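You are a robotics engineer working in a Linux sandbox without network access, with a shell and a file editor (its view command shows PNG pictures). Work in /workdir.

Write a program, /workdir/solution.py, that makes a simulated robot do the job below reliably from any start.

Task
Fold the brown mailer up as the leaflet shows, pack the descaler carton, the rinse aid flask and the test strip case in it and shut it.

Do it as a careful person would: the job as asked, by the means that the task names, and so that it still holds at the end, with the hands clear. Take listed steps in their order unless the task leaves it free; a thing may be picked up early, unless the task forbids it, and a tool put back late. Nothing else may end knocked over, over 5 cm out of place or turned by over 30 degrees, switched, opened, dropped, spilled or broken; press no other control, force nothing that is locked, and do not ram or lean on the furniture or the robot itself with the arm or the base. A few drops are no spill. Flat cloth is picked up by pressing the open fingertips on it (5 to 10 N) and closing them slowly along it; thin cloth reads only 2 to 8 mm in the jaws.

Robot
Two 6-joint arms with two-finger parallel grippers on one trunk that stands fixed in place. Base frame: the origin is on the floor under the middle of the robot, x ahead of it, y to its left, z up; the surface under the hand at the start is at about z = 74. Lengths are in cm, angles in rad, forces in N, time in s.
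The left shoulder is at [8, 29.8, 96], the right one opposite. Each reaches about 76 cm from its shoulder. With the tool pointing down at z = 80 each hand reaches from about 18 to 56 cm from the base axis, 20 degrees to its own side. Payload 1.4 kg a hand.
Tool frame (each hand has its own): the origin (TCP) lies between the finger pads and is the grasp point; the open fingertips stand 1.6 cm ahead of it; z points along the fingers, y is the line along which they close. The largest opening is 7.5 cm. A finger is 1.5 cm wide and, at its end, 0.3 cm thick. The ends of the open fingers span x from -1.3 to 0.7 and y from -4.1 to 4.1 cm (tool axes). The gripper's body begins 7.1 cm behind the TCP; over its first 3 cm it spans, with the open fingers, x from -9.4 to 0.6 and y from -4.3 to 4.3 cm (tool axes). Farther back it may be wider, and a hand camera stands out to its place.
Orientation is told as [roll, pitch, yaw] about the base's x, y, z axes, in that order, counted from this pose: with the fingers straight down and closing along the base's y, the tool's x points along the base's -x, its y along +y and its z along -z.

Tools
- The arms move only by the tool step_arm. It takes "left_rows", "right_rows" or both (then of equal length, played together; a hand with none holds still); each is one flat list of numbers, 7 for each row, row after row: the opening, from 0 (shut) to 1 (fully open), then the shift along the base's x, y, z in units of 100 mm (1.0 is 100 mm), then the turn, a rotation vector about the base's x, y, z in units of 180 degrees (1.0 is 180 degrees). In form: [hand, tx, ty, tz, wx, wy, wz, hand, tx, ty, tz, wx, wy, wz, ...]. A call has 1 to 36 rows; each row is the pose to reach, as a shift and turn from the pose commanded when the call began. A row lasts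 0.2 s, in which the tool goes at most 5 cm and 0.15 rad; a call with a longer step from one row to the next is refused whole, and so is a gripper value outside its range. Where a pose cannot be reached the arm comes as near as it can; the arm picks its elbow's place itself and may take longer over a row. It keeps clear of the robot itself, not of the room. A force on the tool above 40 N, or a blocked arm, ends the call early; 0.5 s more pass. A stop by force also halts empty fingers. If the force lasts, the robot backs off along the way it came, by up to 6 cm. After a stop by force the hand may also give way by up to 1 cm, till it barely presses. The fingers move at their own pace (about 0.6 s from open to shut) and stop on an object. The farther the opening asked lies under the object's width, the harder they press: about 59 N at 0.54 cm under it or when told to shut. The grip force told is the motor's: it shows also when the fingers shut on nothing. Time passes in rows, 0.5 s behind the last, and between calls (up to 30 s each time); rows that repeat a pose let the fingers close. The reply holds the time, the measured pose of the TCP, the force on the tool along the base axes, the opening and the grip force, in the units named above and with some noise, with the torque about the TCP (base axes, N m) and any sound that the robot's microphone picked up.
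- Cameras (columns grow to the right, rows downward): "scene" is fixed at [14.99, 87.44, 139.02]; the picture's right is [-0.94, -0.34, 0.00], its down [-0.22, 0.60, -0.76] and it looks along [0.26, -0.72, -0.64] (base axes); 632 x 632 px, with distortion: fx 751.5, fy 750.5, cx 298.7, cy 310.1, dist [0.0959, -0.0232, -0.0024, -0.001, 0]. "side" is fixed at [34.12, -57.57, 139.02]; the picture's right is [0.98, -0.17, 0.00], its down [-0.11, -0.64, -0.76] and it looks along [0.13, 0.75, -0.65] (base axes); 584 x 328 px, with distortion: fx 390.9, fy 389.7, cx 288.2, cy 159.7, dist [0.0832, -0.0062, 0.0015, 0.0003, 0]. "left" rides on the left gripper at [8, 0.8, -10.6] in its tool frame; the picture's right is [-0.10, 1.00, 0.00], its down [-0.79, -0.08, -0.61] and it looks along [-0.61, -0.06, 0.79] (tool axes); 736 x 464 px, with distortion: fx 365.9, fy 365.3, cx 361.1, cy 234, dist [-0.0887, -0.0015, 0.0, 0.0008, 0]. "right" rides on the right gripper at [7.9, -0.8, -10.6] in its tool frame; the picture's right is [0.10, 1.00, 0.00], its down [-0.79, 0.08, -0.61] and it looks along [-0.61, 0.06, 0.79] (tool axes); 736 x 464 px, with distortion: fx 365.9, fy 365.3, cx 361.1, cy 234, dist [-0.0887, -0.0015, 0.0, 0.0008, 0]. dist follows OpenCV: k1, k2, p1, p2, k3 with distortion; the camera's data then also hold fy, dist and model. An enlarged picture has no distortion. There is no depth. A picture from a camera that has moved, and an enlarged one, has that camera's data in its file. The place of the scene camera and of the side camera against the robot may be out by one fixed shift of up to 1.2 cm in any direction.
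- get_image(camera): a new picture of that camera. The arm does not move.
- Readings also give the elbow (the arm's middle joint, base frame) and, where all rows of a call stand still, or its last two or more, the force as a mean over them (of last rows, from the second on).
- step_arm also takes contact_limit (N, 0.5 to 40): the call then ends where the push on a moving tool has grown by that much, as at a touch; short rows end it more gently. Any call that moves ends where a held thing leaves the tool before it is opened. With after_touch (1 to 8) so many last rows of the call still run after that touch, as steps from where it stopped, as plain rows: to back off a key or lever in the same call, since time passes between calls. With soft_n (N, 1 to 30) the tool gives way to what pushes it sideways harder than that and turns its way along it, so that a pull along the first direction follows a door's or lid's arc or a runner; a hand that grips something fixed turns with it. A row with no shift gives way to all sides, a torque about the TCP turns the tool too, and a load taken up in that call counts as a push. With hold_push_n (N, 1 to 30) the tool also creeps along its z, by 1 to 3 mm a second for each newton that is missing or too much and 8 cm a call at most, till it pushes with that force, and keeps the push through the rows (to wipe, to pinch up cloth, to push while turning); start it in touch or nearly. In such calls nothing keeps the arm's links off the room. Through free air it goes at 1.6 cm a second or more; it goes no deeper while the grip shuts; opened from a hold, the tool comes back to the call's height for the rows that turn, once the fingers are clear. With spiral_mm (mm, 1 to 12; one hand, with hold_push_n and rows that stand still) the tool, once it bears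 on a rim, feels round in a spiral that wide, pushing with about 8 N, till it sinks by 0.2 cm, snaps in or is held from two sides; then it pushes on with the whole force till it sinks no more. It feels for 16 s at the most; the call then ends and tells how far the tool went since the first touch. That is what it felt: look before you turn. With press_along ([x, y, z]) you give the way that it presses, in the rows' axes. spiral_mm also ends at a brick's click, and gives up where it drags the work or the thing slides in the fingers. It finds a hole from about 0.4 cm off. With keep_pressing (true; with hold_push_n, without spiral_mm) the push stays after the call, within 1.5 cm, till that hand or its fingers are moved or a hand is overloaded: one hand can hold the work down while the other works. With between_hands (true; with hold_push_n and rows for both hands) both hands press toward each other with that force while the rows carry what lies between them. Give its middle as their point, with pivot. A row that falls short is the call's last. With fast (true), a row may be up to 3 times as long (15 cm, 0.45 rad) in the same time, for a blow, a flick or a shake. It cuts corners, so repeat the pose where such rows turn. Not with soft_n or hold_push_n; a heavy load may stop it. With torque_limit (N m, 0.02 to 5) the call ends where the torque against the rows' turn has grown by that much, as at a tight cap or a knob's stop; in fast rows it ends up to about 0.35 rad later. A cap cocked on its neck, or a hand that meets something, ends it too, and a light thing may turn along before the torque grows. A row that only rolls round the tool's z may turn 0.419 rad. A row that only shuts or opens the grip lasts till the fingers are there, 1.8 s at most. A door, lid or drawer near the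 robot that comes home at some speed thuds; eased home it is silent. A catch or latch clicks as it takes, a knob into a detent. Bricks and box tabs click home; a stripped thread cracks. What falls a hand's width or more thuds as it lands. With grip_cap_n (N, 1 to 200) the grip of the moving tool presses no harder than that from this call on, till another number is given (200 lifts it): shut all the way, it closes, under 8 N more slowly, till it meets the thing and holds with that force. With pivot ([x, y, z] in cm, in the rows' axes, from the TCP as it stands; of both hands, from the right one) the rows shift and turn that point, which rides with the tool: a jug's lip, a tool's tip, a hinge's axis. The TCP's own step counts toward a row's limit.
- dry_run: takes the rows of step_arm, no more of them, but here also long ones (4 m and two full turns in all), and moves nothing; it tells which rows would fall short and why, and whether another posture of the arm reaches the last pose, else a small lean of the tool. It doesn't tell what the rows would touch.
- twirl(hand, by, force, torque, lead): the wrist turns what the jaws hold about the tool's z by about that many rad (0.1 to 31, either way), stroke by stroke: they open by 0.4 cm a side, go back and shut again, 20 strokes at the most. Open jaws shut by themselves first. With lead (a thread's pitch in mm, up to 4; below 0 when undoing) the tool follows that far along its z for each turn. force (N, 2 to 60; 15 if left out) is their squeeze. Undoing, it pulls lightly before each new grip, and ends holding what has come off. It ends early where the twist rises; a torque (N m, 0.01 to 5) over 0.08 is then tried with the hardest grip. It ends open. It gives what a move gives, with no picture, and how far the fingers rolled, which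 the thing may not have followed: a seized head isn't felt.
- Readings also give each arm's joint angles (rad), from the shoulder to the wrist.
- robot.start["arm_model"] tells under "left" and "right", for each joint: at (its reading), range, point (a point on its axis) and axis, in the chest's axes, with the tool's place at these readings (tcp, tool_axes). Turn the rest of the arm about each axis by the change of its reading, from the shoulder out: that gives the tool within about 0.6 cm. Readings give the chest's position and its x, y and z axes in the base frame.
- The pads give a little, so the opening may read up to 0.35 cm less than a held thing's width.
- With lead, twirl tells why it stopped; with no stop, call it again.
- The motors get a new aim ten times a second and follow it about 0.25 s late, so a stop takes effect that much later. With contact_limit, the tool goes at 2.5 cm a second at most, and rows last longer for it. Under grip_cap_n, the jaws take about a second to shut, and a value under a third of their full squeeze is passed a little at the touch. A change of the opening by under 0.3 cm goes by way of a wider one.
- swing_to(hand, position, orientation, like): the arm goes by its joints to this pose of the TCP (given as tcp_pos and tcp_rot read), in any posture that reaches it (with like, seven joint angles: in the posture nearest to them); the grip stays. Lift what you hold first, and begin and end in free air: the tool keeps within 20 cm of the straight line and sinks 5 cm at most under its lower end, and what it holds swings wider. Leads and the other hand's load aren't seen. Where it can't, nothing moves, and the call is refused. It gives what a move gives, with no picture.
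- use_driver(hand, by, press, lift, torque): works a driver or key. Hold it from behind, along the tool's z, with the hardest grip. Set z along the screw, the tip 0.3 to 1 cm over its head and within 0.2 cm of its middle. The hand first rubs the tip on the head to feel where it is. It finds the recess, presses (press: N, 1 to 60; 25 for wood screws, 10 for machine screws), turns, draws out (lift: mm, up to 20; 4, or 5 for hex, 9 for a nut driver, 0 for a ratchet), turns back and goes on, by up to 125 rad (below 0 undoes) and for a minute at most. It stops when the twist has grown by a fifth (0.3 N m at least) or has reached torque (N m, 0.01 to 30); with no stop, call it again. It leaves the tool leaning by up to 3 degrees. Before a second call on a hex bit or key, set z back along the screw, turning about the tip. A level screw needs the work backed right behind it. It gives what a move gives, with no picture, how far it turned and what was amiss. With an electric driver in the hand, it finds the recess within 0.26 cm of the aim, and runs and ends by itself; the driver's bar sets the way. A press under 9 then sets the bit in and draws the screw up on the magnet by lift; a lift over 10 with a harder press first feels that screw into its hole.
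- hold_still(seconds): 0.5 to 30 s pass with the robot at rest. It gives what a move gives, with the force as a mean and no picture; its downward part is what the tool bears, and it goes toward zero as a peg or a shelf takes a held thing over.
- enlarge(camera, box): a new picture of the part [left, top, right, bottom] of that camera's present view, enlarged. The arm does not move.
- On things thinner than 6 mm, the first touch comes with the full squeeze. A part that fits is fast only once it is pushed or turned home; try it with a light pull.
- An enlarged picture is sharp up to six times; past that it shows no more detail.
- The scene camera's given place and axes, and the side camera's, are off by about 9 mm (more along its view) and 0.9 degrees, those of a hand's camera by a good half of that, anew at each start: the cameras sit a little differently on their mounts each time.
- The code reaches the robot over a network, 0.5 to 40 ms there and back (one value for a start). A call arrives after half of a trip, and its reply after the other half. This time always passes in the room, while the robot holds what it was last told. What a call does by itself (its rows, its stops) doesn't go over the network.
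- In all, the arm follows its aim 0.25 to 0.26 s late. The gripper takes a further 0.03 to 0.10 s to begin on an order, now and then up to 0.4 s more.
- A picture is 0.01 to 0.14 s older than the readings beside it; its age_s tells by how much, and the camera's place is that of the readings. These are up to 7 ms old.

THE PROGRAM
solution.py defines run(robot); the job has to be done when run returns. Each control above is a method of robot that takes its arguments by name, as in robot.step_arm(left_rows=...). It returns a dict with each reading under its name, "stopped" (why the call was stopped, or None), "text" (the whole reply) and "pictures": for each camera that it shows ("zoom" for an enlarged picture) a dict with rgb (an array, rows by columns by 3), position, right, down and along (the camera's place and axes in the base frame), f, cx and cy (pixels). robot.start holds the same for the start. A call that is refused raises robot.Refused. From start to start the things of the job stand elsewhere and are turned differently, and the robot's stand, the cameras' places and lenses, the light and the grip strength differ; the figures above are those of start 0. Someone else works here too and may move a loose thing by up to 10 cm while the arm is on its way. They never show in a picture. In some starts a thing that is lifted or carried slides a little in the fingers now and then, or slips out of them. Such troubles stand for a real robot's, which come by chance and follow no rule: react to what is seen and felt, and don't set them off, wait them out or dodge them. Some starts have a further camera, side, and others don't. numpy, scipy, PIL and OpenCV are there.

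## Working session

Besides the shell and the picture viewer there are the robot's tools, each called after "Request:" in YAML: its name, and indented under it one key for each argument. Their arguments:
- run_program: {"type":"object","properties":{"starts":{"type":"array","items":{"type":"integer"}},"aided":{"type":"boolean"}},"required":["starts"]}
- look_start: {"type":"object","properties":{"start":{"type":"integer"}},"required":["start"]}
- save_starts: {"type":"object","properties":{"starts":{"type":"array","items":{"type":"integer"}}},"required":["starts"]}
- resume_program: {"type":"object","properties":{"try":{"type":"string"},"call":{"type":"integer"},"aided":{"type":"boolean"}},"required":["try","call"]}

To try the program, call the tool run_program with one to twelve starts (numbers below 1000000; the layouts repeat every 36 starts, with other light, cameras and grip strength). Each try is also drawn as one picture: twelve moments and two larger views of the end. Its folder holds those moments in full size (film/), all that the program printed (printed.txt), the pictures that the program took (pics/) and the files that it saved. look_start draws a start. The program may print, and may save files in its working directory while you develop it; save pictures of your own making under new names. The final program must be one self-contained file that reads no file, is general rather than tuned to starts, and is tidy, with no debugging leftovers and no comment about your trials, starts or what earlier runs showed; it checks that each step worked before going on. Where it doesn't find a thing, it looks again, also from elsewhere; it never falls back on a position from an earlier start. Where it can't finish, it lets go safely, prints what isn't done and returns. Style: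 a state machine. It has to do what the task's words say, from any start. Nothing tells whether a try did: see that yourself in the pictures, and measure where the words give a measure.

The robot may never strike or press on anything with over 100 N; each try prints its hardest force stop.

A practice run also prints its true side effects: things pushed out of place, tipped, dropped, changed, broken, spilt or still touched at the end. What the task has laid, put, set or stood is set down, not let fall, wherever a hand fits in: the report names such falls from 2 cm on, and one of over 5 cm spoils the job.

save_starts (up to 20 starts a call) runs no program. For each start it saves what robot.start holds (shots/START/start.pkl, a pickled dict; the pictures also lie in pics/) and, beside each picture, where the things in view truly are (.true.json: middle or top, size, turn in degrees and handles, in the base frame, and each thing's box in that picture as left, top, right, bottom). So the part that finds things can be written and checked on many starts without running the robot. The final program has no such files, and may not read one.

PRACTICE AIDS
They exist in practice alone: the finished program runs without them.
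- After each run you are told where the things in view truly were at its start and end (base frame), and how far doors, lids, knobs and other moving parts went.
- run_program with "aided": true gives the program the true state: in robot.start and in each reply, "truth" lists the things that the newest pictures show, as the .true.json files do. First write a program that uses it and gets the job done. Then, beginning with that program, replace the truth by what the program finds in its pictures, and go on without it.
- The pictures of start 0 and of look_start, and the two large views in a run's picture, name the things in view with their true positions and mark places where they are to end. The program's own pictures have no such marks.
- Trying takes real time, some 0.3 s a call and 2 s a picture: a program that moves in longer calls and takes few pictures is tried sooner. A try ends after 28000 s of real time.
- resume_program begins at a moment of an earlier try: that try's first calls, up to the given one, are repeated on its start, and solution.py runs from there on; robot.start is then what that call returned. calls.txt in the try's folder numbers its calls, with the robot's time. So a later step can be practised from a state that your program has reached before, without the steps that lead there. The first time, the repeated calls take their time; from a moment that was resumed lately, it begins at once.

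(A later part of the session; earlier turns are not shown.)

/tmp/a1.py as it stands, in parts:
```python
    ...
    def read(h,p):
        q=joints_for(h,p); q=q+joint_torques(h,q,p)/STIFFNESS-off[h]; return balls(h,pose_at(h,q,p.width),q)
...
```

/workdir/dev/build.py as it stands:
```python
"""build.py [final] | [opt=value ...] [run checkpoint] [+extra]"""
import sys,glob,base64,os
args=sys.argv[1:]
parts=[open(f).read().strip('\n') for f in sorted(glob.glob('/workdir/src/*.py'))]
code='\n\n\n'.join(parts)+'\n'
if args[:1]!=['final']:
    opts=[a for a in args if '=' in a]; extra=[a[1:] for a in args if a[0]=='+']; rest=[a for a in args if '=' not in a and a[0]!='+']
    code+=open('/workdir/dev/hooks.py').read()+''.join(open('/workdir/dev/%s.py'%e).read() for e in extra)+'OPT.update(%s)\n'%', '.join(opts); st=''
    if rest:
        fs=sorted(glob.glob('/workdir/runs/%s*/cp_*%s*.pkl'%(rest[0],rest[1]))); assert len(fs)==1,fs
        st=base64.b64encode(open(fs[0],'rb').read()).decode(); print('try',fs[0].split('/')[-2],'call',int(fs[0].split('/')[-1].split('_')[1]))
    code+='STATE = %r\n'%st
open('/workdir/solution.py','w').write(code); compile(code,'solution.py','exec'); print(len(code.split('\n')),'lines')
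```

```bash
cd /workdir; cp solution.py /tmp/dev_ctx21.py; python3 dev/build.py final; wc -l solution.py; python3 -c "import ast;ast.parse(open('solution.py').read())"; grep -n "print(" solution.py; cat src/i_job.py
```

```text
2543 lines
2542 solution.py
2072:        print('The mailer is packed and shut.')
2078:            print(f'{" ".join(state)}: {setback}')
2100:            print(setback)
2101:        print(f'Not done: the step "{" ".join(state)}" keeps failing, and the mailer is not shut.')
2103:            print(f'The {name} is not packed.')

# ------------------------------------------------------------- state machine

SEARCH = (((30, 30, 98), (42, 38)), ((36, 26, 100), (60, 26)), ((24, 36, 102), (30, 42)), ((34, 14, 100), (52, 8)),
          ((24, 18, 102), (28, 18)))
# For each flap, the angle that is wanted of it and the one that will do after some tries.
STANDING = {'front': (72, 66), 'right wing': (86, 82), 'left wing': (96, 84), 'back': (68, 56)}
# How often a state may be entered before the job is given up; five times where it is not named.
VISITS = {'inspect': 150, 'recover': 35, 'find': 8, 'shift': 12, 'carry': 12, 'pry': 10, 'fold': 7, 'roll': 7,
          'pack': 12, 'tuck_in': 8}
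ITEM_GRIP = 25
PINCH = 8
SIDE_SHAPES = list(product((0, 18, 36, 52, 66), (0, 12, 28, 48, 68, 90, 112, 135)))
LID_SHAPES = ([(lid, tuck) for lid in (4, 16) for tuck in (0, 20, 40, 62)] + [(lid, 66) for lid in range(28, 130, 10)]
              + [(120, 35), (150, 106), (160, 102), (170, 94), (181, 86)])


def lone(name, angles):
    return [{name: angle} for angle in angles]


def side_shape(side, outer, bend):
    top = max(0, bend - 30) * 0.55
    return {side + ' outer': outer, side + ' top': top, side + ' inner': bend - top}


class Job(Crew):
    """The states.  Each is a method that returns the next state, or nothing to have the work inspected."""

    def __init__(self, robot):
        super().__init__(robot)
        self.table = self.flat_room = None
        self.items, self.shifts, self.packed, self.locked = {}, Counter(), [], set()
        self.visits, self.upset, self.pinch_radius = Counter(), False, 4.55

    def work(self, state=('survey',)):
        while state != ('done',):
            self.visits[state] += 1
            if self.visits[state] > VISITS.get(state[0], 5):
                return self.give_up(state)
            state = self.step(state)
        print('The mailer is packed and shut.')

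    def step(self, state):
        try:
            return getattr(self, state[0])(*state[1:]) or ('inspect',)
        except Setback as setback:
            print(f'{" ".join(state)}: {setback}')
            return 'recover',

    def by_turns(self, state, *values):
        """The first value at a state's first visit, the next one at the next, and so on round."""
        return values[(self.visits[state] - 1) % len(values)]

    def recover(self):
        """Gets both hands off the work."""
        self.upset = True
        if self.laden:
            self.set_down(self.laden)
        for hand in reversed(list(self.releases)):
            self.back_off(hand)
        return ('survey',) if self.table is None else None

    def give_up(self, state):
        try:
            self.recover()
            if self.mailer:
                self.park_both()
        except Setback as setback:
            print(setback)
        print(f'Not done: the step "{" ".join(state)}" keeps failing, and the mailer is not shut.')
        for name in self.waiting():
            print(f'The {name} is not packed.')

    def inspect(self):
        """Looks at the work with both hands and names the next state."""
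        self.park_both()
        doubted = self.loose_creases() if self.upset else ()
        if not self.look(HANDS, 1.5, doubted):
            for hand in HANDS:
                self.park(hand, LOOKOUTS[self.by_turns(('recover',), 2, 3, 1):])
            if not self.look(HANDS, 3, doubted):
                raise Setback('the mailer is not seen clearly')
        self.upset = False
        self.note_items(self.views, self.waiting())
        return self.next_state()

    def loose_creases(self):
        """The creases that a mishap may have bent."""
        parts = [side + part for side in HANDS if side not in self.locked
                 for part in (' outer', ' inner', ' front ear', ' back ear')]
        wings = ['left wing', 'right wing'] * (self.mailer.lid < LID_LIES)
        return ['front', 'back'] * (not self.locked) + parts + wings

    def next_state(self):
        mailer = self.mailer
        if not self.waiting():
            return self.shutting()
        if self.missing():
            return 'find', self.missing()[0]
        for name, frame in sorted(self.items.items(), key=lambda item: item[1].origin[0]):
            slack = (0, 2.6, 99)[min(self.shifts[name], 2)]
            if len(self.locked) < 2 and in_the_way(name, frame, self.needed_room() + slack):
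                return 'shift', name
        if mailer['back'] < 10:
            if not mailer.frame.near(self.table.flat_place, 2.5, 7):
                flap = first_flap(mailer)
                return self.raising(flap) if mailer[flap] < 70 and self.raising(flap) else ('carry',)
            return self.raising('right wing') or self.raising('left wing') or ('crank',)
        if self.raising('back') and max(mailer['left back ear'], mailer['right back ear']) < 45:
            return 'crank',
        if not mailer.frame.near(BUILDING_PLACE, 2.2, 6):
            return 'carry',
        if not self.locked and self.raising('front'):
            return self.raising('front')
        for side in ('right', 'left'):
            if mailer[side + ' outer'] < 20 and min(mailer[side + ' front ear'], mailer[side + ' back ear']) < 70:
                return 'twist_ears', side
        for side in ('right', 'left'):
            if side not in self.locked:
                return ('pry', side + ' inner') if mailer.bend(side) < LIFTED else ('roll', side)
        return 'pack', min(self.waiting()[:-1] or self.waiting(), key=lambda name: self.visits['pack', name])

    def waiting(self):
        return [name for name in ITEMS if name not in self.packed]

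    def missing(self):
        return [name for name in self.waiting() if name not in self.items]

    def needed_room(self):
        return self.flat_room if self.mailer['back'] < 10 else room_while_building(self.mailer)

    def shutting(self):
        """The state that takes the lid further toward shut."""
        mailer = self.mailer
        if mailer.lid > (179 if self.visits['press_lid',] < 3 else 175):
            return 'done',
        if mailer.lid > 165 or mailer.lid > 135 and mailer['tuck'] > 80:
            return 'press_lid',
        if mailer.lid > LID_LIES:
            return 'tuck_in',
        if not mailer.frame.near(SHUTTING_PLACE, 3, 8):
            return 'carry',
        return ('crease_tuck',) if mailer['tuck'] < 54 else ('tuck_in',)

    def raising(self, flap):
        """The state that takes a flap further toward standing, if it does not stand."""
        state = ('crank',) if flap == 'back' else ('pry' if self.mailer[flap] < LIFTED else 'fold', flap)
        return state if self.mailer[flap] < STANDING[flap][self.visits[state] > 2] else None

    def survey(self):
        """Finds the blank and the items, and measures the errors of the arms and their cameras against the blank."""
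        for hand in HANDS:
            self.restart(hand, self.width(hand))
        views = [self.view(camera) for camera in ('scene', *HANDS)]
        for hand, view in zip(HANDS, views[1:]):
            self.calibration.fingers[hand] = fit_fingers(hand, [view])
            self.calibration.mounts[hand] = self.calibration.fingers[hand][0]
        fit = Fit(views, Mailer(find_blank(views)[0]), (2, 2, 4), np.zeros(len(NAMES)), (1, 1, 1, 2, 2, 3))
        fit.refine((16, 12, 9, 6, 4))
        self.mailer = fit.mailer()
        self.calibration.sightings, views = [], views[:1]
        for hand in HANDS:
            self.park(OTHER[hand], LOOKOUTS[2:])
            views += self.sight_blank(hand)
        self.mailer = Mailer(self.calibration.solve(self.mailer.frame))
        for hand in HANDS:
            self.relax(hand)
        for view in views[1:]:
            view.place, view.axes = self.calibration.camera(view.hand, view.joints)
        self.park_both()
        self.note_items(views[1:])
        for name in ITEMS:
            views += [] if name in self.items else self.search(name)
        self.table = Table(views, self.mailer.outline() + [item_corners(*item) for item in self.items.items()])
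        self.flat_room = self.table.room_while_flat(self.mailer, first_flap(self.mailer))

    def sight_blank(self, hand):
        """Takes pictures of the blank from several sides for the calibration."""
        views = []
        for pose in plan_sightings(hand, self.mailer.frame.points((0, 5, 0))):
            if self.route(hand, pose):
                self.reach(hand, pose)
                view = self.view(hand)
                fit = Fit([view], self.mailer, np.zeros(3), np.zeros(len(NAMES)), (2, 2, 1, 3, 3, 5))
                fit.align(Fit.CAMERAS + np.array([0, 1, 2, 5]), (2, 2, 1, 4))
                fit.refine()
                if fit.share() > 0.7:
                    self.calibration.add(hand, view.joints, fit)
                    views.append(view)
        if len(views) < 4:
            raise Setback(f'the {hand} hand has seen too little of the blank')
        return views

    def note_items(self, views, names=ITEMS):
        """Notes the items that the views show well, if they are new or have been moved."""
        for name in names:
            frame, quality = max((find_item(view, name) for view in views), key=lambda sighting: sighting[1])
            if quality > 0.55 and (name not in self.items or norm(frame.origin - self.items[name].origin) > 2):
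                self.items[name] = frame

    def find(self, name):
        """Finds an item again that was moved or has slipped; it may have fallen into the box."""
        if self.locked:
            middle = self.mailer.frame.origin
            self.reach('right', gazing(middle + vec(-5, -4, 23), middle))
            if shows_inside(self.view('right'), name, self.mailer.frame):
                return self.packed.append(name)
        self.search(name)

    def search(self, name):
        """Looks over the table till an item is seen; returns the views that it took."""
        views, varied = [], self.by_turns(('recover',), 5, -5, 0)
        for hand, ((x, y, z), (far, aside)) in product(HANDS if name.endswith('flask') else HANDS[::-1], SEARCH):
            k = -SIGN[hand]
            pose = gazing(vec(x, k * (y + varied), z), vec(far, k * aside, TABLE))
            if ease(hand, [pose])[0] > 0 and self.route(hand, pose):
                self.reach(hand, pose)
                views.append(self.view(hand))
                self.note_items(views[-1:], self.missing())
            if name in self.items:
                return views
        raise Setback(f'the {name} is nowhere to be seen')

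    def pry(self, flap):
        """Bends a flat flap so far that its edge stays off the table."""
        _, hand, move, _ = plan_prying(self.mailer, flap, self.by_turns(('pry', flap), 18, 15, 21))
        self.begin(hand, move)
        self.expect({flap: 12}, *lone(flap, (0, 6, 18, 24)))
        self.do(hand, move['press'], step=0.4, hold=1)
        self.arm[hand].cap = 13
        self.do(hand, move['close'], hold=4)
        self.do(hand, move['lift'], step=2, hold=8)
        self.let_go(hand, move['leave'])

    def fold(self, flap):
        """Folds the front wall or a wing well past square, so that it stays standing."""
        (_, hand, move, swept), holder = plan_wedging(self.mailer, flap, self.by_turns(('fold', flap), 0, 0.3, 0.6))
        self.hold(holder.hand, holder.move)
        self.begin(hand, move)
        ears = {side + ' front ear': -7 for side in HANDS}
        self.expect({flap: 87, **ears} if flap == 'front' else {flap: 102}, *lone(flap, range(0, 112, 8)))
        self.do(hand, move['meet'], step=0.5, hold=1)
        self.follow(hand, move['fold'] + move['fold'][-1:])
        self.wait(10 if flap == 'front' else 6)
        self.let_go(hand, move['back'] + move['leave'])
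        self.let_go(holder.hand)

    def carry(self):
        """Takes the mailer by a standing flap to the place where the next steps are done."""
        goal = BUILDING_PLACE if self.mailer['back'] > 10 else self.table.flat_place
        frames = carrying_frames(self.mailer, goal if self.waiting() else SHUTTING_PLACE, self.table.far)
        (_, hand, move, _), frames, handle = plan_carrying(self.mailer, frames)
        self.go_over(hand, move, self.mailer.frame)
        self.park(OTHER[hand], avoid=ease(hand, [frame.pose(move['shut'][0]) for frame in frames])[1])
        self.begin(hand, move)
        self.shut_on(hand, move['shut'])
        if handle in HANDLES:
            self.expect({handle: self.mailer[handle] - 4}, *lone(handle, range(64, 112, 8)))
        grip = move['shut'][0]
        path = [frame.pose(grip.raised(0.4)) for frame in [self.mailer.frame] + frames[1:]]
        self.play({hand: path + [frames[-1].pose(grip)]}, swing=7.4, hold=1)
        self.mailer = self.mailer.moved(frames[-1])
        self.settle(hand)
        self.let_go(hand, move['leave'])

    def crank(self):
        """Folds the back wall."""
        (_, hand, move, _), holder = plan_cranking(self.mailer)
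        self.hold(holder.hand, holder.move)
        self.begin(hand, move)
        self.shut_on(hand, move['shut'])
        self.expect({'back': 77, 'lid': -84, 'left back ear': -12, 'right back ear': -12, 'right wing': 96},
                    *({'back': angle, 'lid': -angle * 1.1} for angle in range(0, 90, 10)))
        self.do(hand, move['fold'], step=1)
        self.wait(10)
        self.do(hand, move['back'], step=1)
        self.let_go(hand, move['leave'])
        self.let_go(holder.hand)

    def twist_ears(self, side):
        """Turns the two ears of one side in."""
        k = SIGN[side]
        self.hold(OTHER[side], holding((-k * 20.5, 0), -k * X, -10))
        for j, wall in ((1, 'back'), (-1, 'front')):
            ear = f'{side} {wall} ear'
            if self.mailer[ear] < 70:
                move = ear_twisting(k, j, self.mailer[wall], self.mailer[ear])
                self.begin(side, move)
                self.shut_on(side, move['shut'])
                self.expect({ear: 90}, *lone(ear, range(0, 110, 12)))
                self.do(side, move['fold'], swing=7.4)
                self.wait(6.5 + 1.5 * j)
                self.do(side, move['back'], swing=7.4)
                self.let_go(side, move['leave'])
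        self.let_go(OTHER[side])

    def roll(self, side):
        """Rolls a side wall over the ears and presses its tabs into the slots."""
        k, other, clicks = SIGN[side], OTHER[side], self.clicks
        if other in self.locked:
            self.hold(other, wall_gripping(-k, 0, 4, SIDE_LEAN, 12))
        else:
            self.hold(other, propping(-k, self.mailer['back'], self.mailer[other + ' back ear']))
            self.expect({'back': PROPPED})
        deeper = self.by_turns(('roll', side), 0, 0.5, 0.9)
        move = side_rolling(k, self.mailer[side + ' outer'], self.mailer.bend(side), deeper)
        self.begin(side, move)
        self.expect(side_shape(side, 90, 180), *(side_shape(side, *shape) for shape in SIDE_SHAPES))
        self.do(side, move['meet'], step=0.5, hold=1)
        self.do(side, move['sweep'] + move['bend'], step=1)
        if self.error(side)[2] < -1.3:
            raise Setback(f'the {side} inner wall does not go down')
        self.do(side, move['press'], step=1)
        self.wait(6)
        self.do(side, move['upright'])
        self.lock(side, move['leave'])
        if self.clicks > clicks:
            self.locked.add(side)
        self.let_go(other)

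    def lock(self, side, leave):
        """Squeezes a rolled wall and draws it down; if its tabs do not click, presses on its top."""
        clicks, lock, seat = self.clicks, side_locking(SIGN[side], 14), side_seating(SIGN[side])
        self.do(side, lock['shut'], hold=2)
        if not 0.6 < self.width(side) < 1.7:
            raise Setback(f'the {side} wall is not in the jaws')
        self.arm[side].cap = 12
        self.do(side, lock['loosen'], hold=2)
        self.do(side, lock['slide'], step=0.3)
        self.do(side, lock['open'], step=1.5)
        self.arm[side].cap = FULL_GRIP
        self.do(side, leave, step=1.5)
        if self.clicks == clicks and self.look([side]) and self.mailer[side + ' outer'] > 80:
            self.do(side, seat['over'] + seat['down'], hold=2, free=True)
            self.settle(side)
            self.do(side, seat['press'], step=0.4, hold=2)
            self.do(side, seat['leave'], hold=1)
        self.releases.pop(side)

    def over_item(self, name, hand, move):
        """Takes the hand down to an item, with a look from above and one from close by; returns the item's frame."""
        planned = self.items.pop(name)
        self.go_over(hand, move, planned)
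        frame = follow_item(self.view(hand), name, planned)
        if frame is None:
            raise Setback(f'the {name} is not under the hand')
        for path in (move['near'], move['near'] + move['down']):
            self.items[name] = frame
            if not frame.near(planned, 3, 15):
                raise Setback(f'the {name} lies elsewhere now')
            self.releases[hand] = frame.poses(move['over'])
            for pose, step in zip(frame.poses(path), (2, 0.6)):
                self.play({hand: [pose]}, step=step, hold=1, free=True)
                if self.bearing(hand) and self.error(hand)[2] < -0.8:
                    MISHAPS[hand].append(self.pose(hand))
                    raise Setback(f'a finger has landed on the {name}')
                self.settle(hand, 0.25)
            if path is move['near']:
                frame = follow_item(self.view(hand), name, frame) or frame
        return frame

    def pick(self, name, hand, move):
        grip = self.over_item(name, hand, move).pose(move['shut'][0])
        self.arm[hand].cap = ITEM_GRIP
        self.play({hand: [grip]}, hold=6)
        self.laden = hand
        del self.items[name]
        self.check_load(name, hand)
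        self.play({hand: [grip.raised(3.2)]}, step=1.2)
        self.check_load(name, hand)

    def check_load(self, name, hand):
        if abs(self.width(hand) - ITEMS[name][0][1]) > 0.9:
            raise Setback(f'the {name} is not in the jaws')

    def set_down(self, hand):
        """Lowers what the jaws hold till it bears on something, and lets go."""
        while self.width(hand) > 1 and self.goal(hand).place[2] > TABLE + 1.3:
            if self.bearing(hand) or self.error(hand)[2] < -0.35:
                break
            self.play({hand: [self.goal(hand).raised(-0.4)]})
        pose = self.goal(hand).raised(max(0, -self.error(hand)[2])).opened(min(FULL_WIDTH, self.width(hand) + 0.9))
        self.arm[hand].cap, self.laden = FULL_GRIP, None
        self.releases.pop(hand, None)
        self.play({hand: [pose] * 4 + [pose.raised(max(7, TABLE + 11.5 - pose.place[2]))]}, step=1.5)

    def room_beside(self, name):
        """For each cell, how far it lies from the other items."""
        return room_map([item_rim(other, frame) for other, frame in self.items.items() if other != name])

    def shift(self, name):
        """Puts an item where it is out of the way and can be packed from."""
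        frame, room = self.items[name], self.needed_room()
        grips = plan_picking(name, frame, self.mailer)
        if not grips:
            return 'drag', name
        plan = plan_shifting(name, frame, grips, self.table, room, self.room_beside(name))
        if plan:
            (_, hand, move, _), spot = plan
            self.pick(name, hand, move)
            grip = spot.pose(move['shut'][0])
            self.reach(hand, grip.raised(3.2))
            self.check_load(name, hand)
            self.play({hand: [grip.raised(0.5)]}, step=0.6, hold=1, free=True)
            self.items[name] = spot
            self.shifts[name] += 1
            self.set_down(hand)
        else:
            self.shifts[name] += 1

    def drag(self, name):
        """Pulls an item nearer that lies too far off to be gripped."""
        _, hand, move, _ = plan_dragging(name, self.items[name], self.mailer, self.room_beside(name))
        frame = self.over_item(name, hand, move)
        del self.items[name]
        self.play({hand: frame.poses(move['pull'])}, step=1.2)
        self.releases[hand] = frame.poses(move['leave'])
        self.let_go(hand)

    def pack(self, name):
        """Lays an item in the box, on those that are there already."""
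        floor = CARD + sum(ITEMS[each][0][2] for each in self.packed)
        plans = plan_packing(name, self.items[name], self.mailer, floor)
        if not plans:
            return ('shift', name) if self.visits['pack', name] > 1 else None
        (_, hand, move, _), (_, _, laying, _) = plans[0]
        self.pick(name, hand, move)
        self.go_over(hand, {'over': laying['beside'] + laying['over']}, self.mailer.frame)
        self.check_load(name, hand)
        self.do(hand, laying['over'], step=2, hold=1, free=True)
        self.settle(hand)
        self.check_load(name, hand)
        self.do(hand, laying['down'], step=0.6, hold=1, free=True)
        self.set_down(hand)
        if shows_inside(self.view(hand), name, self.mailer.frame):
            self.packed.append(name)

    def expect_lid(self, lid, tuck):
        wall = self.mailer['back']
        self.expect({'lid': lid - wall, 'tuck': tuck}, *({'lid': lid - wall, 'tuck': tuck} for lid, tuck in LID_SHAPES))

    def begin_at_lid(self, make, what):
        """Begins a move of the left hand that fits the lid as the last look shows it; returns its lean and the move."""
        lean, move = plan_lid(self.mailer, make, what)
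        self.approach('left', move)
        move = make(self.mailer['back'], self.mailer.lid, self.mailer['tuck'], lean)
        self.descend('left', move)
        return lean, move

    def crease_tuck(self):
        """Bends the tuck flap, so that a fingertip can get behind it."""
        _, move = self.begin_at_lid(tuck_creasing, 'bend the tuck flap')
        self.shut_on('left', move['shut'])
        self.expect_lid(16, 64)
        self.do('left', move['fold'], step=1.2, swing=7.4)
        self.wait(8)
        self.do('left', move['back'], step=1.2, swing=7.4)
        self.let_go('left', move['leave'])

    def tuck_in(self):
        """Pinches the tuck flap against the wings, swings it inside the front wall, and presses the lid shut."""
        if self.mailer.lid < LID_LIES:
            self.hold('right', wall_gripping(1, -2.3, 4.9, 42, 7))
        lean, move = self.begin_at_lid(partial(corner_pinching, radius=self.pinch_radius), 'pinch the lid')
        self.expect_lid(88, 66)
        self.arm['left'].cap = PINCH
        self.follow('left', move['fold'])
        if norm(self.error('left')) > 1.5:
            raise Setback('the fingers are not astride the lid')
        self.do('left', move['shut'], hold=5)
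        self.check_pinch(4.2)
        if 'right' in self.releases:
            self.let_go('right')
        self.park('right')
        self.arm['left'].bias = np.zeros(6)
        self.follow('left', self.pinching(move['swing']), lid_hinge(self.mailer['back']))
        self.check_pinch(1.8)
        frame, move = self.mailer.frame, lid_pressing(self.mailer['back'], TUCKED_IN, self.width('left'), lean)
        slid = (frame.local(self.pose('left').place) - move['lift'][0].place) * Y
        self.mailer = self.mailer.moved(Frame(*frame.points(slid)[:2], frame.yaw))
        self.follow('left', move['lift'][1:])
        self.press_home(move)

    def pinching(self, path):
        """The poses of a path, for as long as the pinch holds."""
        for pose in path:
            self.check_pinch(2.75 if pose is path[-1] else 3.2)
            yield pose

    def check_pinch(self, least):
        """If the pinch is too deep or too shallow, the next one is made to allow for it."""
        if not least < self.width('left') < 6.1:
            self.pinch_radius = np.clip(self.pinch_radius + (0.5 if self.width('left') < 6 else -0.6), 3.5, 5.5)
            raise Setback('the pinch on the lid does not hold')

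    def press_lid(self):
        """Presses home a lid whose tuck flap is in already."""
        _, move = self.begin_at_lid(lambda wall, lid, _, lean: lid_pressing(wall, lid, 3, lean), 'press the lid')
        self.press_home(move)

    def press_home(self, move):
        self.expect_lid(181, 86)
        self.arm['left'].bias = np.zeros(6)
        self.do('left', move['press'], step=0.5)
        self.play({'left': [self.goal('left').moved(-self.error('left') * (1, 1, 0))]})
        self.wait(30 if self.visits['press_lid',] else 12)
        self.let_go('left', move['leave'])


def run(robot):
    Job(robot).work()
```

Request:
run_program:
  starts: [112,113,114,115,116,117,118,119,120,121,122,123]

```text
start 112: the program ran to its end; ended at 935 s after 524 calls; force stops 0; side effects: none; picture: runs/085_start112/film.png
truly, at the start (base frame, cm): brown mailer middle [41.3, -7.1, 74.1], turned -96.0 degrees; descaler carton middle [66.6, -27.4, 74.9], turned 160.0 degrees; brown mailer inside top [41.7, -7.2, 74.3], turned -96.0 degrees; rinse aid flask middle [38.1, 27.7, 75.0], turned 13.0 degrees; test strip case middle [53.6, -32.5, 74.8], turned 150.0 degrees; brown mailer left front ear middle [34.0, 5.7, 74.1], turned to -0.0 degrees (shut 90.0, open 0.0); brown mailer front wall middle [32.6, -6.1, 74.1], turned to 0.0 degrees (shut 90.0, open 0.0); brown mailer left outer wall middle [42.8, 6.1, 74.1], turned to -0.0 degrees (shut 90.0, open 0.0); brown mailer right front ear middle [31.4, -18.0, 74.1], turned to -0.0 degrees (shut 90.0, open 0.0); brown mailer left wall top middle [43.2, 9.9, 74.1], turned to 0.0 degrees (shut 90.0, open 0.0); brown mailer right wall top middle [39.5, -24.1, 74.1], turned to 0.0 degrees (shut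 90.0, open 0.0); brown mailer right outer wall middle [39.9, -20.3, 74.1], turned to -0.0 degrees (shut 90.0, open 0.0); brown mailer right inner wall middle [39.0, -27.8, 74.1], turned to 0.0 degrees (shut 90.0, open 0.0); brown mailer left inner wall middle [43.6, 13.6, 74.1], turned to 0.0 degrees (shut 90.0, open 0.0); brown mailer right back ear middle [48.7, -19.9, 74.1], turned to 0.0 degrees (shut 90.0, open 0.0); brown mailer left back ear middle [51.3, 3.7, 74.1], turned to 0.0 degrees (shut 90.0, open 0.0)
truly, at the end (base frame, cm): brown mailer middle [37.7, 7.4, 74.1], turned -10.0 degrees; descaler carton middle [37.5, 7.2, 76.8], turned -11.0 degrees; brown mailer inside top [37.8, 7.8, 74.3], turned -10.0 degrees; rinse aid flask middle [38.5, 6.9, 78.7], turned -9.0 degrees; test strip case middle [37.8, 7.5, 75.1], turned -10.0 degrees; brown mailer left wall top middle [28.3, 9.0, 81.1], turned to 81.2 degrees (shut 90.0, open 0.0); brown mailer left back ear middle [28.9, 12.1, 77.6], turned to 89.5 degrees (shut 90.0, open 0.0); brown mailer left lid wing middle [29.8, 9.4, 78.3], turned to 101.7 degrees (shut 90.0, open 0.0); brown mailer lid middle [37.8, 7.9, 80.8], turned to 96.1 degrees (shut 90.0, open 0.0); brown mailer back wall middle [38.7, 12.9, 77.6], turned to 86.4 degrees (shut 90.0, open 0.0); brown mailer left inner wall middle [28.7, 8.9, 77.8], turned to 98.1 degrees (shut 90.0, open 0.0); brown mailer left outer wall middle [28.0, 9.0, 77.6], turned to 89.6 degrees (shut 90.0, open 0.0); brown mailer left front ear middle [27.8, 5.6, 77.7], turned to 89.4 degrees (shut 90.0, open 0.0); brown mailer right wall top middle [47.1, 5.8, 81.1], turned to 84.4 degrees (shut 90.0, open 0.0); brown mailer tuck flap middle [36.9, 2.6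, 77.5], turned to 82.9 degrees (shut 90.0, open 0.0); brown mailer front wall middle [36.8, 1.7, 77.6], turned to 83.9 degrees (shut 90.0, open 0.0)
truly, parts that move: brown mailer left front ear turns from 90 (shut) to 0 (open) degrees: -0 at the start, -27.9 to 155.6 on the way, 89.4 at the end; brown mailer front wall turns from 90 (shut) to 0 (open) degrees: 0 at the start, 0 to 146.8 on the way, 83.9 at the end; brown mailer left outer wall turns from 90 (shut) to 0 (open) degrees: -0 at the start, -5.7 to 90.4 on the way, 89.6 at the end; brown mailer right front ear turns from 90 (shut) to 0 (open) degrees: -0 at the start, -27.9 to 155.1 on the way, 89.4 at the end; brown mailer left wall top turns from 90 (shut) to 0 (open) degrees: 0 at the start, -1.2 to 99.3 on the way, 81.2 at the end; brown mailer right wall top turns from 90 (shut) to 0 (open) degrees: 0 at the start, -1.2 to 100.4 on the way, 84.4 at the end; brown mailer right outer wall turns from 90 (shut) to 0 (open) degrees: -0 at the start, -0.1 to 90.4 on the way, 89.6 at the end; brown mailer right inner wall turns from 90 (shut) to 0 (open) degrees: 0 at the start, -0.1 to 111.1 on the way, 94.9 at the end
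shift descaler carton: the descaler carton is not in the jaws
pack rinse aid flask: the rinse aid flask lies elsewhere now
The mailer is packed and shut.

start 113: the program ran to its end; ended at 997 s after 562 calls; force stops 0; side effects: none; picture: runs/085_start113/film.png
truly, at the start (base frame, cm): brown mailer middle [42.0, -16.5, 74.1], turned -94.0 degrees; descaler carton middle [52.0, -37.9, 74.9], turned 28.0 degrees; brown mailer inside top [42.4, -16.5, 74.3], turned -94.0 degrees; rinse aid flask middle [65.3, 17.0, 75.0], turned -40.0 degrees; test strip case middle [64.9, -38.4, 74.8], turned 87.0 degrees; brown mailer right front ear middle [32.5, -27.7, 74.1], turned to -0.0 degrees (shut 90.0, open 0.0); brown mailer right wall top middle [40.8, -33.5, 74.1], turned to 0.0 degrees (shut 90.0, open 0.0); brown mailer right outer wall middle [41.1, -29.8, 74.1], turned to -0.0 degrees (shut 90.0, open 0.0); brown mailer right inner wall middle [40.5, -37.2, 74.1], turned to 0.0 degrees (shut 90.0, open 0.0); brown mailer right back ear middle [49.9, -29.0, 74.1], turned to 0.0 degrees (shut 90.0, open 0.0); brown mailer front wall middle [33.2, -15.8, 74.1], turned to 0.0 degrees (shut 90.0, open 0.0); brown mailer left front ear middle [34.2, -4.0, 74.1], turned to -0.0 degrees (shut 90.0, open 0.0); brown mailer back wall middle [50.9, -17.1, 74.1], turned to -0.0 degrees (shut 90.0, open 0.0); brown mailer left wall top middle [43.3, 0.6, 74.1], turned to 0.0 degrees (shut 90.0, open 0.0); brown mailer left inner wall middle [43.6, 4.3, 74.1], turned to 0.0 degrees (shut 90.0, open 0.0); brown mailer left outer wall middle [43.0, -3.2, 74.1], turned to -0.0 degrees (shut 90.0, open 0.0)
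truly, at the end (base frame, cm): brown mailer middle [38.7, 9.2, 74.1], turned -9.0 degrees; descaler carton middle [38.8, 9.8, 75.2], turned 171.0 degrees; brown mailer inside top [38.8, 9.6, 74.3], turned -9.0 degrees; rinse aid flask middle [39.4, 9.5, 78.7], turned -5.0 degrees; test strip case middle [38.7, 9.4, 76.9], turned 173.0 degrees; brown mailer left wall top middle [29.3, 10.6, 81.1], turned to 81.7 degrees (shut 90.0, open 0.0); brown mailer left back ear middle [29.8, 13.8, 77.6], turned to 89.5 degrees (shut 90.0, open 0.0); brown mailer left lid wing middle [30.7, 11.2, 78.3], turned to 101.6 degrees (shut 90.0, open 0.0); brown mailer lid middle [38.8, 9.9, 80.8], turned to 96.8 degrees (shut 90.0, open 0.0); brown mailer left inner wall middle [29.7, 10.5, 77.8], turned to 97.6 degrees (shut 90.0, open 0.0); brown mailer left outer wall middle [29.0, 10.7, 77.6], turned to 89.6 degrees (shut 90.0, open 0.0); brown mailer back wall middle [39.5, 14.8, 77.6], turned to 85.7 degrees (shut 90.0, open 0.0); brown mailer left front ear middle [28.8, 7.4, 77.6], turned to 89.4 degrees (shut 90.0, open 0.0); brown mailer tuck flap middle [38.0, 4.4, 77.5], turned to 82.2 degrees (shut 90.0, open 0.0); brown mailer right wall top middle [48.1, 7.8, 81.1], turned to 81.2 degrees (shut 90.0, open 0.0); brown mailer front wall middle [37.9, 3.6, 77.6], turned to 85.2 degrees (shut 90.0, open 0.0)
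truly, parts that move: brown mailer right front ear turns from 90 (shut) to 0 (open) degrees: -0 at the start, -8.1 to 155.4 on the way, 89.5 at the end; brown mailer right wall top turns from 90 (shut) to 0 (open) degrees: 0 at the start, -1.3 to 96.1 on the way, 81.2 at the end; brown mailer right outer wall turns from 90 (shut) to 0 (open) degrees: -0 at the start, -2.2 to 90.4 on the way, 89.6 at the end; brown mailer right inner wall turns from 90 (shut) to 0 (open) degrees: 0 at the start, -0.1 to 114.6 on the way, 98.2 at the end; brown mailer right back ear turns from 90 (shut) to 0 (open) degrees: 0 at the start, -31.3 to 149.2 on the way, 89.5 at the end; brown mailer front wall turns from 90 (shut) to 0 (open) degrees: 0 at the start, 0 to 139 on the way, 85.2 at the end; brown mailer left front ear turns from 90 (shut) to 0 (open) degrees: -0 at the start, -8.1 to 154.8 on the way, 89.4 at the end; brown mailer back wall turns from 90 (shut) to 0 (open) degrees: -0 at the start, -0.4 to 148 on the way, 85.7 at the end
The mailer is packed and shut.

start 114: the program ran to its end; ended at 1016 s after 553 calls; force stops 0; side effects: none; picture: runs/085_start114/film.png
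truly, at the start (base frame, cm): brown mailer middle [33.0, 20.6, 74.1], turned -132.0 degrees; descaler carton middle [33.8, -8.5, 74.9], turned 7.0 degrees; brown mailer inside top [33.3, 20.4, 74.3], turned -132.0 degrees; rinse aid flask middle [34.0, 48.2, 75.0], turned -6.0 degrees; test strip case middle [51.6, -11.7, 74.8], turned -180.0 degrees; brown mailer left front ear middle [34.6, 35.3, 74.1], turned to -0.0 degrees (shut 90.0, open 0.0); brown mailer front wall middle [26.5, 26.6, 74.1], turned to 0.0 degrees (shut 90.0, open 0.0); brown mailer right back ear middle [31.5, 6.0, 74.1], turned to 0.0 degrees (shut 90.0, open 0.0); brown mailer right inner wall middle [19.1, 5.2, 74.1], turned to -0.0 degrees (shut 90.0, open 0.0); brown mailer right wall top middle [21.6, 8.0, 74.1], turned to -0.0 degrees (shut 90.0, open 0.0); brown mailer left outer wall middle [42.0, 30.5, 74.1], turned to -0.0 degrees (shut 90.0, open 0.0); brown mailer right outer wall middle [24.1, 10.8, 74.1], turned to -0.0 degrees (shut 90.0, open 0.0); brown mailer right lid wing middle [38.5, 0.5, 74.1], turned to 0.0 degrees (shut 90.0, open 0.0); brown mailer left wall top middle [44.5, 33.3, 74.1], turned to 0.0 degrees (shut 90.0, open 0.0); brown mailer left inner wall middle [47.0, 36.1, 74.1], turned to 0.0 degrees (shut 90.0, open 0.0); brown mailer left back ear middle [47.5, 23.6, 74.1], turned to 0.0 degrees (shut 90.0, open 0.0)
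truly, at the end (base frame, cm): brown mailer middle [39.0, 6.7, 74.1], turned -11.0 degrees; descaler carton middle [39.3, 7.5, 75.2], turned -13.0 degrees; brown mailer inside top [39.1, 7.1, 74.3], turned -11.0 degrees; rinse aid flask middle [39.9, 7.7, 78.7], turned -12.0 degrees; test strip case middle [38.8, 7.7, 76.9], turned 166.0 degrees; brown mailer left wall top middle [29.7, 8.5, 81.1], turned to 83.2 degrees (shut 90.0, open 0.0); brown mailer left back ear middle [30.3, 11.6, 77.5], turned to 89.5 degrees (shut 90.0, open 0.0); brown mailer left lid wing middle [31.1, 8.8, 78.3], turned to 101.0 degrees (shut 90.0, open 0.0); brown mailer lid middle [39.1, 7.1, 80.8], turned to 94.5 degrees (shut 90.0, open 0.0); brown mailer left inner wall middle [30.0, 8.5, 77.7], turned to 96.2 degrees (shut 90.0, open 0.0); brown mailer left outer wall middle [29.4, 8.6, 77.6], turned to 89.6 degrees (shut 90.0, open 0.0); brown mailer back wall middle [40.1, 12.1, 77.6], turned to 88.0 degrees (shut 90.0, open 0.0); brown mailer left front ear middle [29.0, 5.2, 77.7], turned to 89.5 degrees (shut 90.0, open 0.0); brown mailer right wall top middle [48.4, 4.8, 81.1], turned to 83.1 degrees (shut 90.0, open 0.0); brown mailer tuck flap middle [38.1, 1.8, 77.5], turned to 84.7 degrees (shut 90.0, open 0.0); brown mailer front wall middle [37.9, 1.0, 77.5], turned to 83.0 degrees (shut 90.0, open 0.0)
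truly, parts that move: brown mailer left front ear turns from 90 (shut) to 0 (open) degrees: -0 at the start, -11.8 to 155.1 on the way, 89.5 at the end; brown mailer front wall turns from 90 (shut) to 0 (open) degrees: 0 at the start, 0 to 140.8 on the way, 83 at the end; brown mailer right back ear turns from 90 (shut) to 0 (open) degrees: 0 at the start, -27.9 to 149.1 on the way, 89.5 at the end; brown mailer right inner wall turns from 90 (shut) to 0 (open) degrees: -0 at the start, -0.1 to 108.1 on the way, 96.3 at the end; brown mailer right wall top turns from 90 (shut) to 0 (open) degrees: -0 at the start, -1.7 to 99.1 on the way, 83.1 at the end; brown mailer left outer wall turns from 90 (shut) to 0 (open) degrees: -0 at the start, -3.4 to 90.4 on the way, 89.6 at the end; brown mailer right outer wall turns from 90 (shut) to 0 (open) degrees: -0 at the start, -6.9 to 90.4 on the way, 89.6 at the end; brown mailer right lid wing turns from 90 (shut) to 0 (open) degrees: 0 at the start, 0 to 170 on the way, 96 at the end
carry: an arm fell short
pack test strip case: the test strip case lies elsewhere now
pack test strip case: the test strip case lies elsewhere now
pack test strip case: the test strip case lies elsewhere now
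The mailer is packed and shut.

start 115: the program ran to its end; ended at 985 s after 556 calls; force stops 1, the hardest at 40 N; side effects: none; picture: runs/085_start115/film.png
truly, at the start (base frame, cm): brown mailer middle [36.3, 6.9, 74.1], turned -83.0 degrees; descaler carton middle [30.7, -24.2, 74.9], turned -39.0 degrees; brown mailer inside top [36.7, 7.0, 74.3], turned -83.0 degrees; rinse aid flask middle [34.3, 41.3, 75.0], turned -22.0 degrees; test strip case middle [52.2, -18.2, 74.8], turned 65.0 degrees; brown mailer left outer wall middle [34.6, 20.1, 74.1], turned to -0.0 degrees (shut 90.0, open 0.0); brown mailer left wall top middle [34.1, 23.9, 74.1], turned to 0.0 degrees (shut 90.0, open 0.0); brown mailer left back ear middle [43.4, 19.8, 74.1], turned to 0.0 degrees (shut 90.0, open 0.0); brown mailer left front ear middle [26.2, 17.6, 74.1], turned to -0.0 degrees (shut 90.0, open 0.0); brown mailer left inner wall middle [33.7, 27.6, 74.1], turned to 0.0 degrees (shut 90.0, open 0.0); brown mailer back wall middle [45.1, 8.0, 74.1], turned to -0.0 degrees (shut 90.0, open 0.0); brown mailer front wall middle [27.5, 5.8, 74.1], turned to 0.0 degrees (shut 90.0, open 0.0); linen caddy middle [43.7, -48.5, 76.0], turned 0.0 degrees; brown mailer left lid wing middle [52.2, 20.3, 74.1], turned to 0.0 degrees (shut 90.0, open 0.0); brown mailer lid middle [53.7, 9.1, 74.1], turned to -0.0 degrees (shut 90.0, open 0.0); brown mailer right back ear middle [46.4, -3.8, 74.1], turned to 0.0 degrees (shut 90.0, open 0.0)
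truly, at the end (base frame, cm): brown mailer middle [38.8, 6.0, 74.1], turned -10.0 degrees; descaler carton middle [39.0, 6.4, 76.8], turned 171.0 degrees; brown mailer inside top [38.9, 6.4, 74.3], turned -10.0 degrees; rinse aid flask middle [39.5, 6.3, 78.7], turned -8.0 degrees; brown mailer left wall top middle [29.4, 7.6, 81.1], turned to 82.6 degrees (shut 90.0, open 0.0); brown mailer left back ear middle [30.0, 10.8, 77.6], turned to 89.5 degrees (shut 90.0, open 0.0); brown mailer left lid wing middle [30.9, 8.1, 78.3], turned to 101.7 degrees (shut 90.0, open 0.0); brown mailer lid middle [38.9, 6.6, 80.8], turned to 96.1 degrees (shut 90.0, open 0.0); brown mailer back wall middle [39.8, 11.5, 77.6], turned to 86.4 degrees (shut 90.0, open 0.0); brown mailer left inner wall middle [29.8, 7.6, 77.7], turned to 96.8 degrees (shut 90.0, open 0.0); brown mailer left outer wall middle [29.1, 7.7, 77.6], turned to 89.6 degrees (shut 90.0, open 0.0); brown mailer left front ear middle [28.9, 4.2, 77.7], turned to 89.5 degrees (shut 90.0, open 0.0); brown mailer right wall top middle [48.2, 4.4, 81.1], turned to 83.3 degrees (shut 90.0, open 0.0); brown mailer tuck flap middle [38.0, 1.2, 77.5], turned to 82.9 degrees (shut 90.0, open 0.0); brown mailer right lid wing middle [47.3, 5.3, 78.3], turned to 95.7 degrees (shut 90.0, open 0.0); brown mailer front wall middle [37.8, 0.3, 77.5], turned to 82.9 degrees (shut 90.0, open 0.0)
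truly, parts that move: brown mailer left outer wall turns from 90 (shut) to 0 (open) degrees: -0 at the start, -1 to 90.4 on the way, 89.6 at the end; brown mailer left wall top turns from 90 (shut) to 0 (open) degrees: 0 at the start, -1.2 to 99.5 on the way, 82.6 at the end; brown mailer left back ear turns from 90 (shut) to 0 (open) degrees: 0 at the start, -25.3 to 149.8 on the way, 89.5 at the end; brown mailer left front ear turns from 90 (shut) to 0 (open) degrees: -0 at the start, -8.5 to 154.5 on the way, 89.5 at the end; brown mailer left inner wall turns from 90 (shut) to 0 (open) degrees: 0 at the start, 0 to 112.9 on the way, 96.8 at the end; brown mailer back wall turns from 90 (shut) to 0 (open) degrees: -0 at the start, -0.1 to 145.7 on the way, 86.4 at the end; brown mailer front wall turns from 90 (shut) to 0 (open) degrees: 0 at the start, 0 to 139.2 on the way, 82.9 at the end; brown mailer left lid wing turns from 90 (shut) to 0 (open) degrees: 0 at the start, 0 to 172 on the way, 101.7 at the end
crank: an arm was stopped
The mailer is packed and shut.

start 116: the program ran to its end; ended at 1078 s after 616 calls; force stops 0; side effects: none; picture: runs/085_start116/film.png
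truly, at the start (base frame, cm): brown mailer middle [34.9, -5.0, 74.1], turned -48.0 degrees; descaler carton middle [20.5, -22.8, 74.9], turned 27.0 degrees; brown mailer inside top [35.2, -4.8, 74.3], turned -48.0 degrees; rinse aid flask middle [39.8, 31.2, 75.0], turned 75.0 degrees; test strip case middle [31.2, -31.1, 74.8], turned 55.0 degrees; brown mailer right front ear middle [36.3, -19.7, 74.1], turned to -0.0 degrees (shut 90.0, open 0.0); brown mailer left outer wall middle [26.0, 4.9, 74.1], turned to -0.0 degrees (shut 90.0, open 0.0); brown mailer left wall top middle [23.5, 7.7, 74.1], turned to 0.0 degrees (shut 90.0, open 0.0); brown mailer right inner wall middle [48.8, -20.6, 74.1], turned to 0.0 degrees (shut 90.0, open 0.0); brown mailer right wall top middle [46.3, -17.8, 74.1], turned to 0.0 degrees (shut 90.0, open 0.0); brown mailer right outer wall middle [43.8, -15.0, 74.1], turned to -0.0 degrees (shut 90.0, open 0.0); brown mailer left inner wall middle [21.0, 10.5, 74.1], turned to 0.0 degrees (shut 90.0, open 0.0); brown mailer left back ear middle [33.5, 9.6, 74.1], turned to 0.0 degrees (shut 90.0, open 0.0); brown mailer left front ear middle [20.5, -2.0, 74.1], turned to -0.0 degrees (shut 90.0, open 0.0); brown mailer front wall middle [28.3, -10.9, 74.1], turned to 0.0 degrees (shut 90.0, open 0.0); brown mailer back wall middle [41.5, 0.9, 74.1], turned to -0.0 degrees (shut 90.0, open 0.0)
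truly, at the end (base frame, cm): brown mailer middle [38.3, 8.0, 74.1], turned -10.0 degrees; descaler carton middle [38.8, 8.3, 76.8], turned 173.0 degrees; brown mailer inside top [38.4, 8.4, 74.3], turned -10.0 degrees; rinse aid flask middle [39.1, 8.0, 78.7], turned -9.0 degrees; test strip case middle [38.6, 8.4, 75.1], turned 171.0 degrees; brown mailer left wall top middle [28.9, 9.6, 81.1], turned to 82.3 degrees (shut 90.0, open 0.0); brown mailer left back ear middle [29.5, 12.8, 77.6], turned to 89.5 degrees (shut 90.0, open 0.0); brown mailer left lid wing middle [30.4, 10.2, 78.3], turned to 101.5 degrees (shut 90.0, open 0.0); brown mailer lid middle [38.5, 8.7, 80.8], turned to 96.9 degrees (shut 90.0, open 0.0); brown mailer back wall middle [39.3, 13.6, 77.6], turned to 85.6 degrees (shut 90.0, open 0.0); brown mailer left inner wall middle [29.3, 9.5, 77.7], turned to 97.1 degrees (shut 90.0, open 0.0); brown mailer left outer wall middle [28.6, 9.6, 77.6], turned to 89.6 degrees (shut 90.0, open 0.0); brown mailer left front ear middle [28.4, 6.4, 77.6], turned to 89.5 degrees (shut 90.0, open 0.0); brown mailer right wall top middle [47.7, 6.4, 81.1], turned to 83.2 degrees (shut 90.0, open 0.0); brown mailer tuck flap middle [37.5, 3.3, 77.5], turned to 82.1 degrees (shut 90.0, open 0.0); brown mailer front wall middle [37.4, 2.4, 77.6], turned to 86.0 degrees (shut 90.0, open 0.0)
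truly, parts that move: brown mailer right front ear turns from 90 (shut) to 0 (open) degrees: -0 at the start, -23 to 154.6 on the way, 89.4 at the end; brown mailer left outer wall turns from 90 (shut) to 0 (open) degrees: -0 at the start, -1.1 to 90.4 on the way, 89.6 at the end; brown mailer left wall top turns from 90 (shut) to 0 (open) degrees: 0 at the start, -1.2 to 98.8 on the way, 82.3 at the end; brown mailer right inner wall turns from 90 (shut) to 0 (open) degrees: 0 at the start, -0.1 to 112 on the way, 96.1 at the end; brown mailer right wall top turns from 90 (shut) to 0 (open) degrees: 0 at the start, -0.9 to 99.6 on the way, 83.2 at the end; brown mailer right outer wall turns from 90 (shut) to 0 (open) degrees: -0 at the start, -2.9 to 90.4 on the way, 89.6 at the end; brown mailer left inner wall turns from 90 (shut) to 0 (open) degrees: 0 at the start, 0 to 112.6 on the way, 97.1 at the end; brown mailer left back ear turns from 90 (shut) to 0 (open) degrees: 0 at the start, -9.5 to 149.4 on the way, 89.5 at the end
crank: an arm was stopped
The mailer is packed and shut.

start 117: the program ran to its end; ended at 993 s after 574 calls; force stops 1, the hardest at 40 N; side effects: none; picture: runs/085_start117/film.png
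truly, at the start (base frame, cm): brown mailer middle [46.0, 9.1, 74.1], turned -107.0 degrees; descaler carton middle [31.1, -25.0, 74.9], turned -106.0 degrees; brown mailer inside top [46.4, 8.9, 74.3], turned -107.0 degrees; rinse aid flask middle [46.9, 36.9, 75.0], turned 166.0 degrees; test strip case middle [60.1, -18.8, 74.8], turned -113.0 degrees; brown mailer front wall middle [37.5, 11.6, 74.1], turned to 0.0 degrees (shut 90.0, open 0.0); brown mailer right inner wall middle [39.9, -10.9, 74.2], turned to -0.0 degrees (shut 90.0, open 0.0); brown mailer right wall top middle [41.0, -7.3, 74.2], turned to -0.0 degrees (shut 90.0, open 0.0); brown mailer right front ear middle [34.2, 0.2, 74.1], turned to -0.0 degrees (shut 90.0, open 0.0); brown mailer right outer wall middle [42.1, -3.7, 74.2], turned to 0.0 degrees (shut 90.0, open 0.0); brown mailer left front ear middle [41.1, 23.0, 74.1], turned to -0.0 degrees (shut 90.0, open 0.0); brown mailer left outer wall middle [49.9, 21.8, 74.1], turned to 0.0 degrees (shut 90.0, open 0.0); brown mailer right back ear middle [50.9, -4.9, 74.1], turned to 0.0 degrees (shut 90.0, open 0.0); brown mailer left wall top middle [51.0, 25.4, 74.2], turned to -0.0 degrees (shut 90.0, open 0.0); brown mailer back wall middle [54.5, 6.5, 74.1], turned to -0.0 degrees (shut 90.0, open 0.0); brown mailer left inner wall middle [52.0, 29.0, 74.2], turned to -0.0 degrees (shut 90.0, open 0.0)
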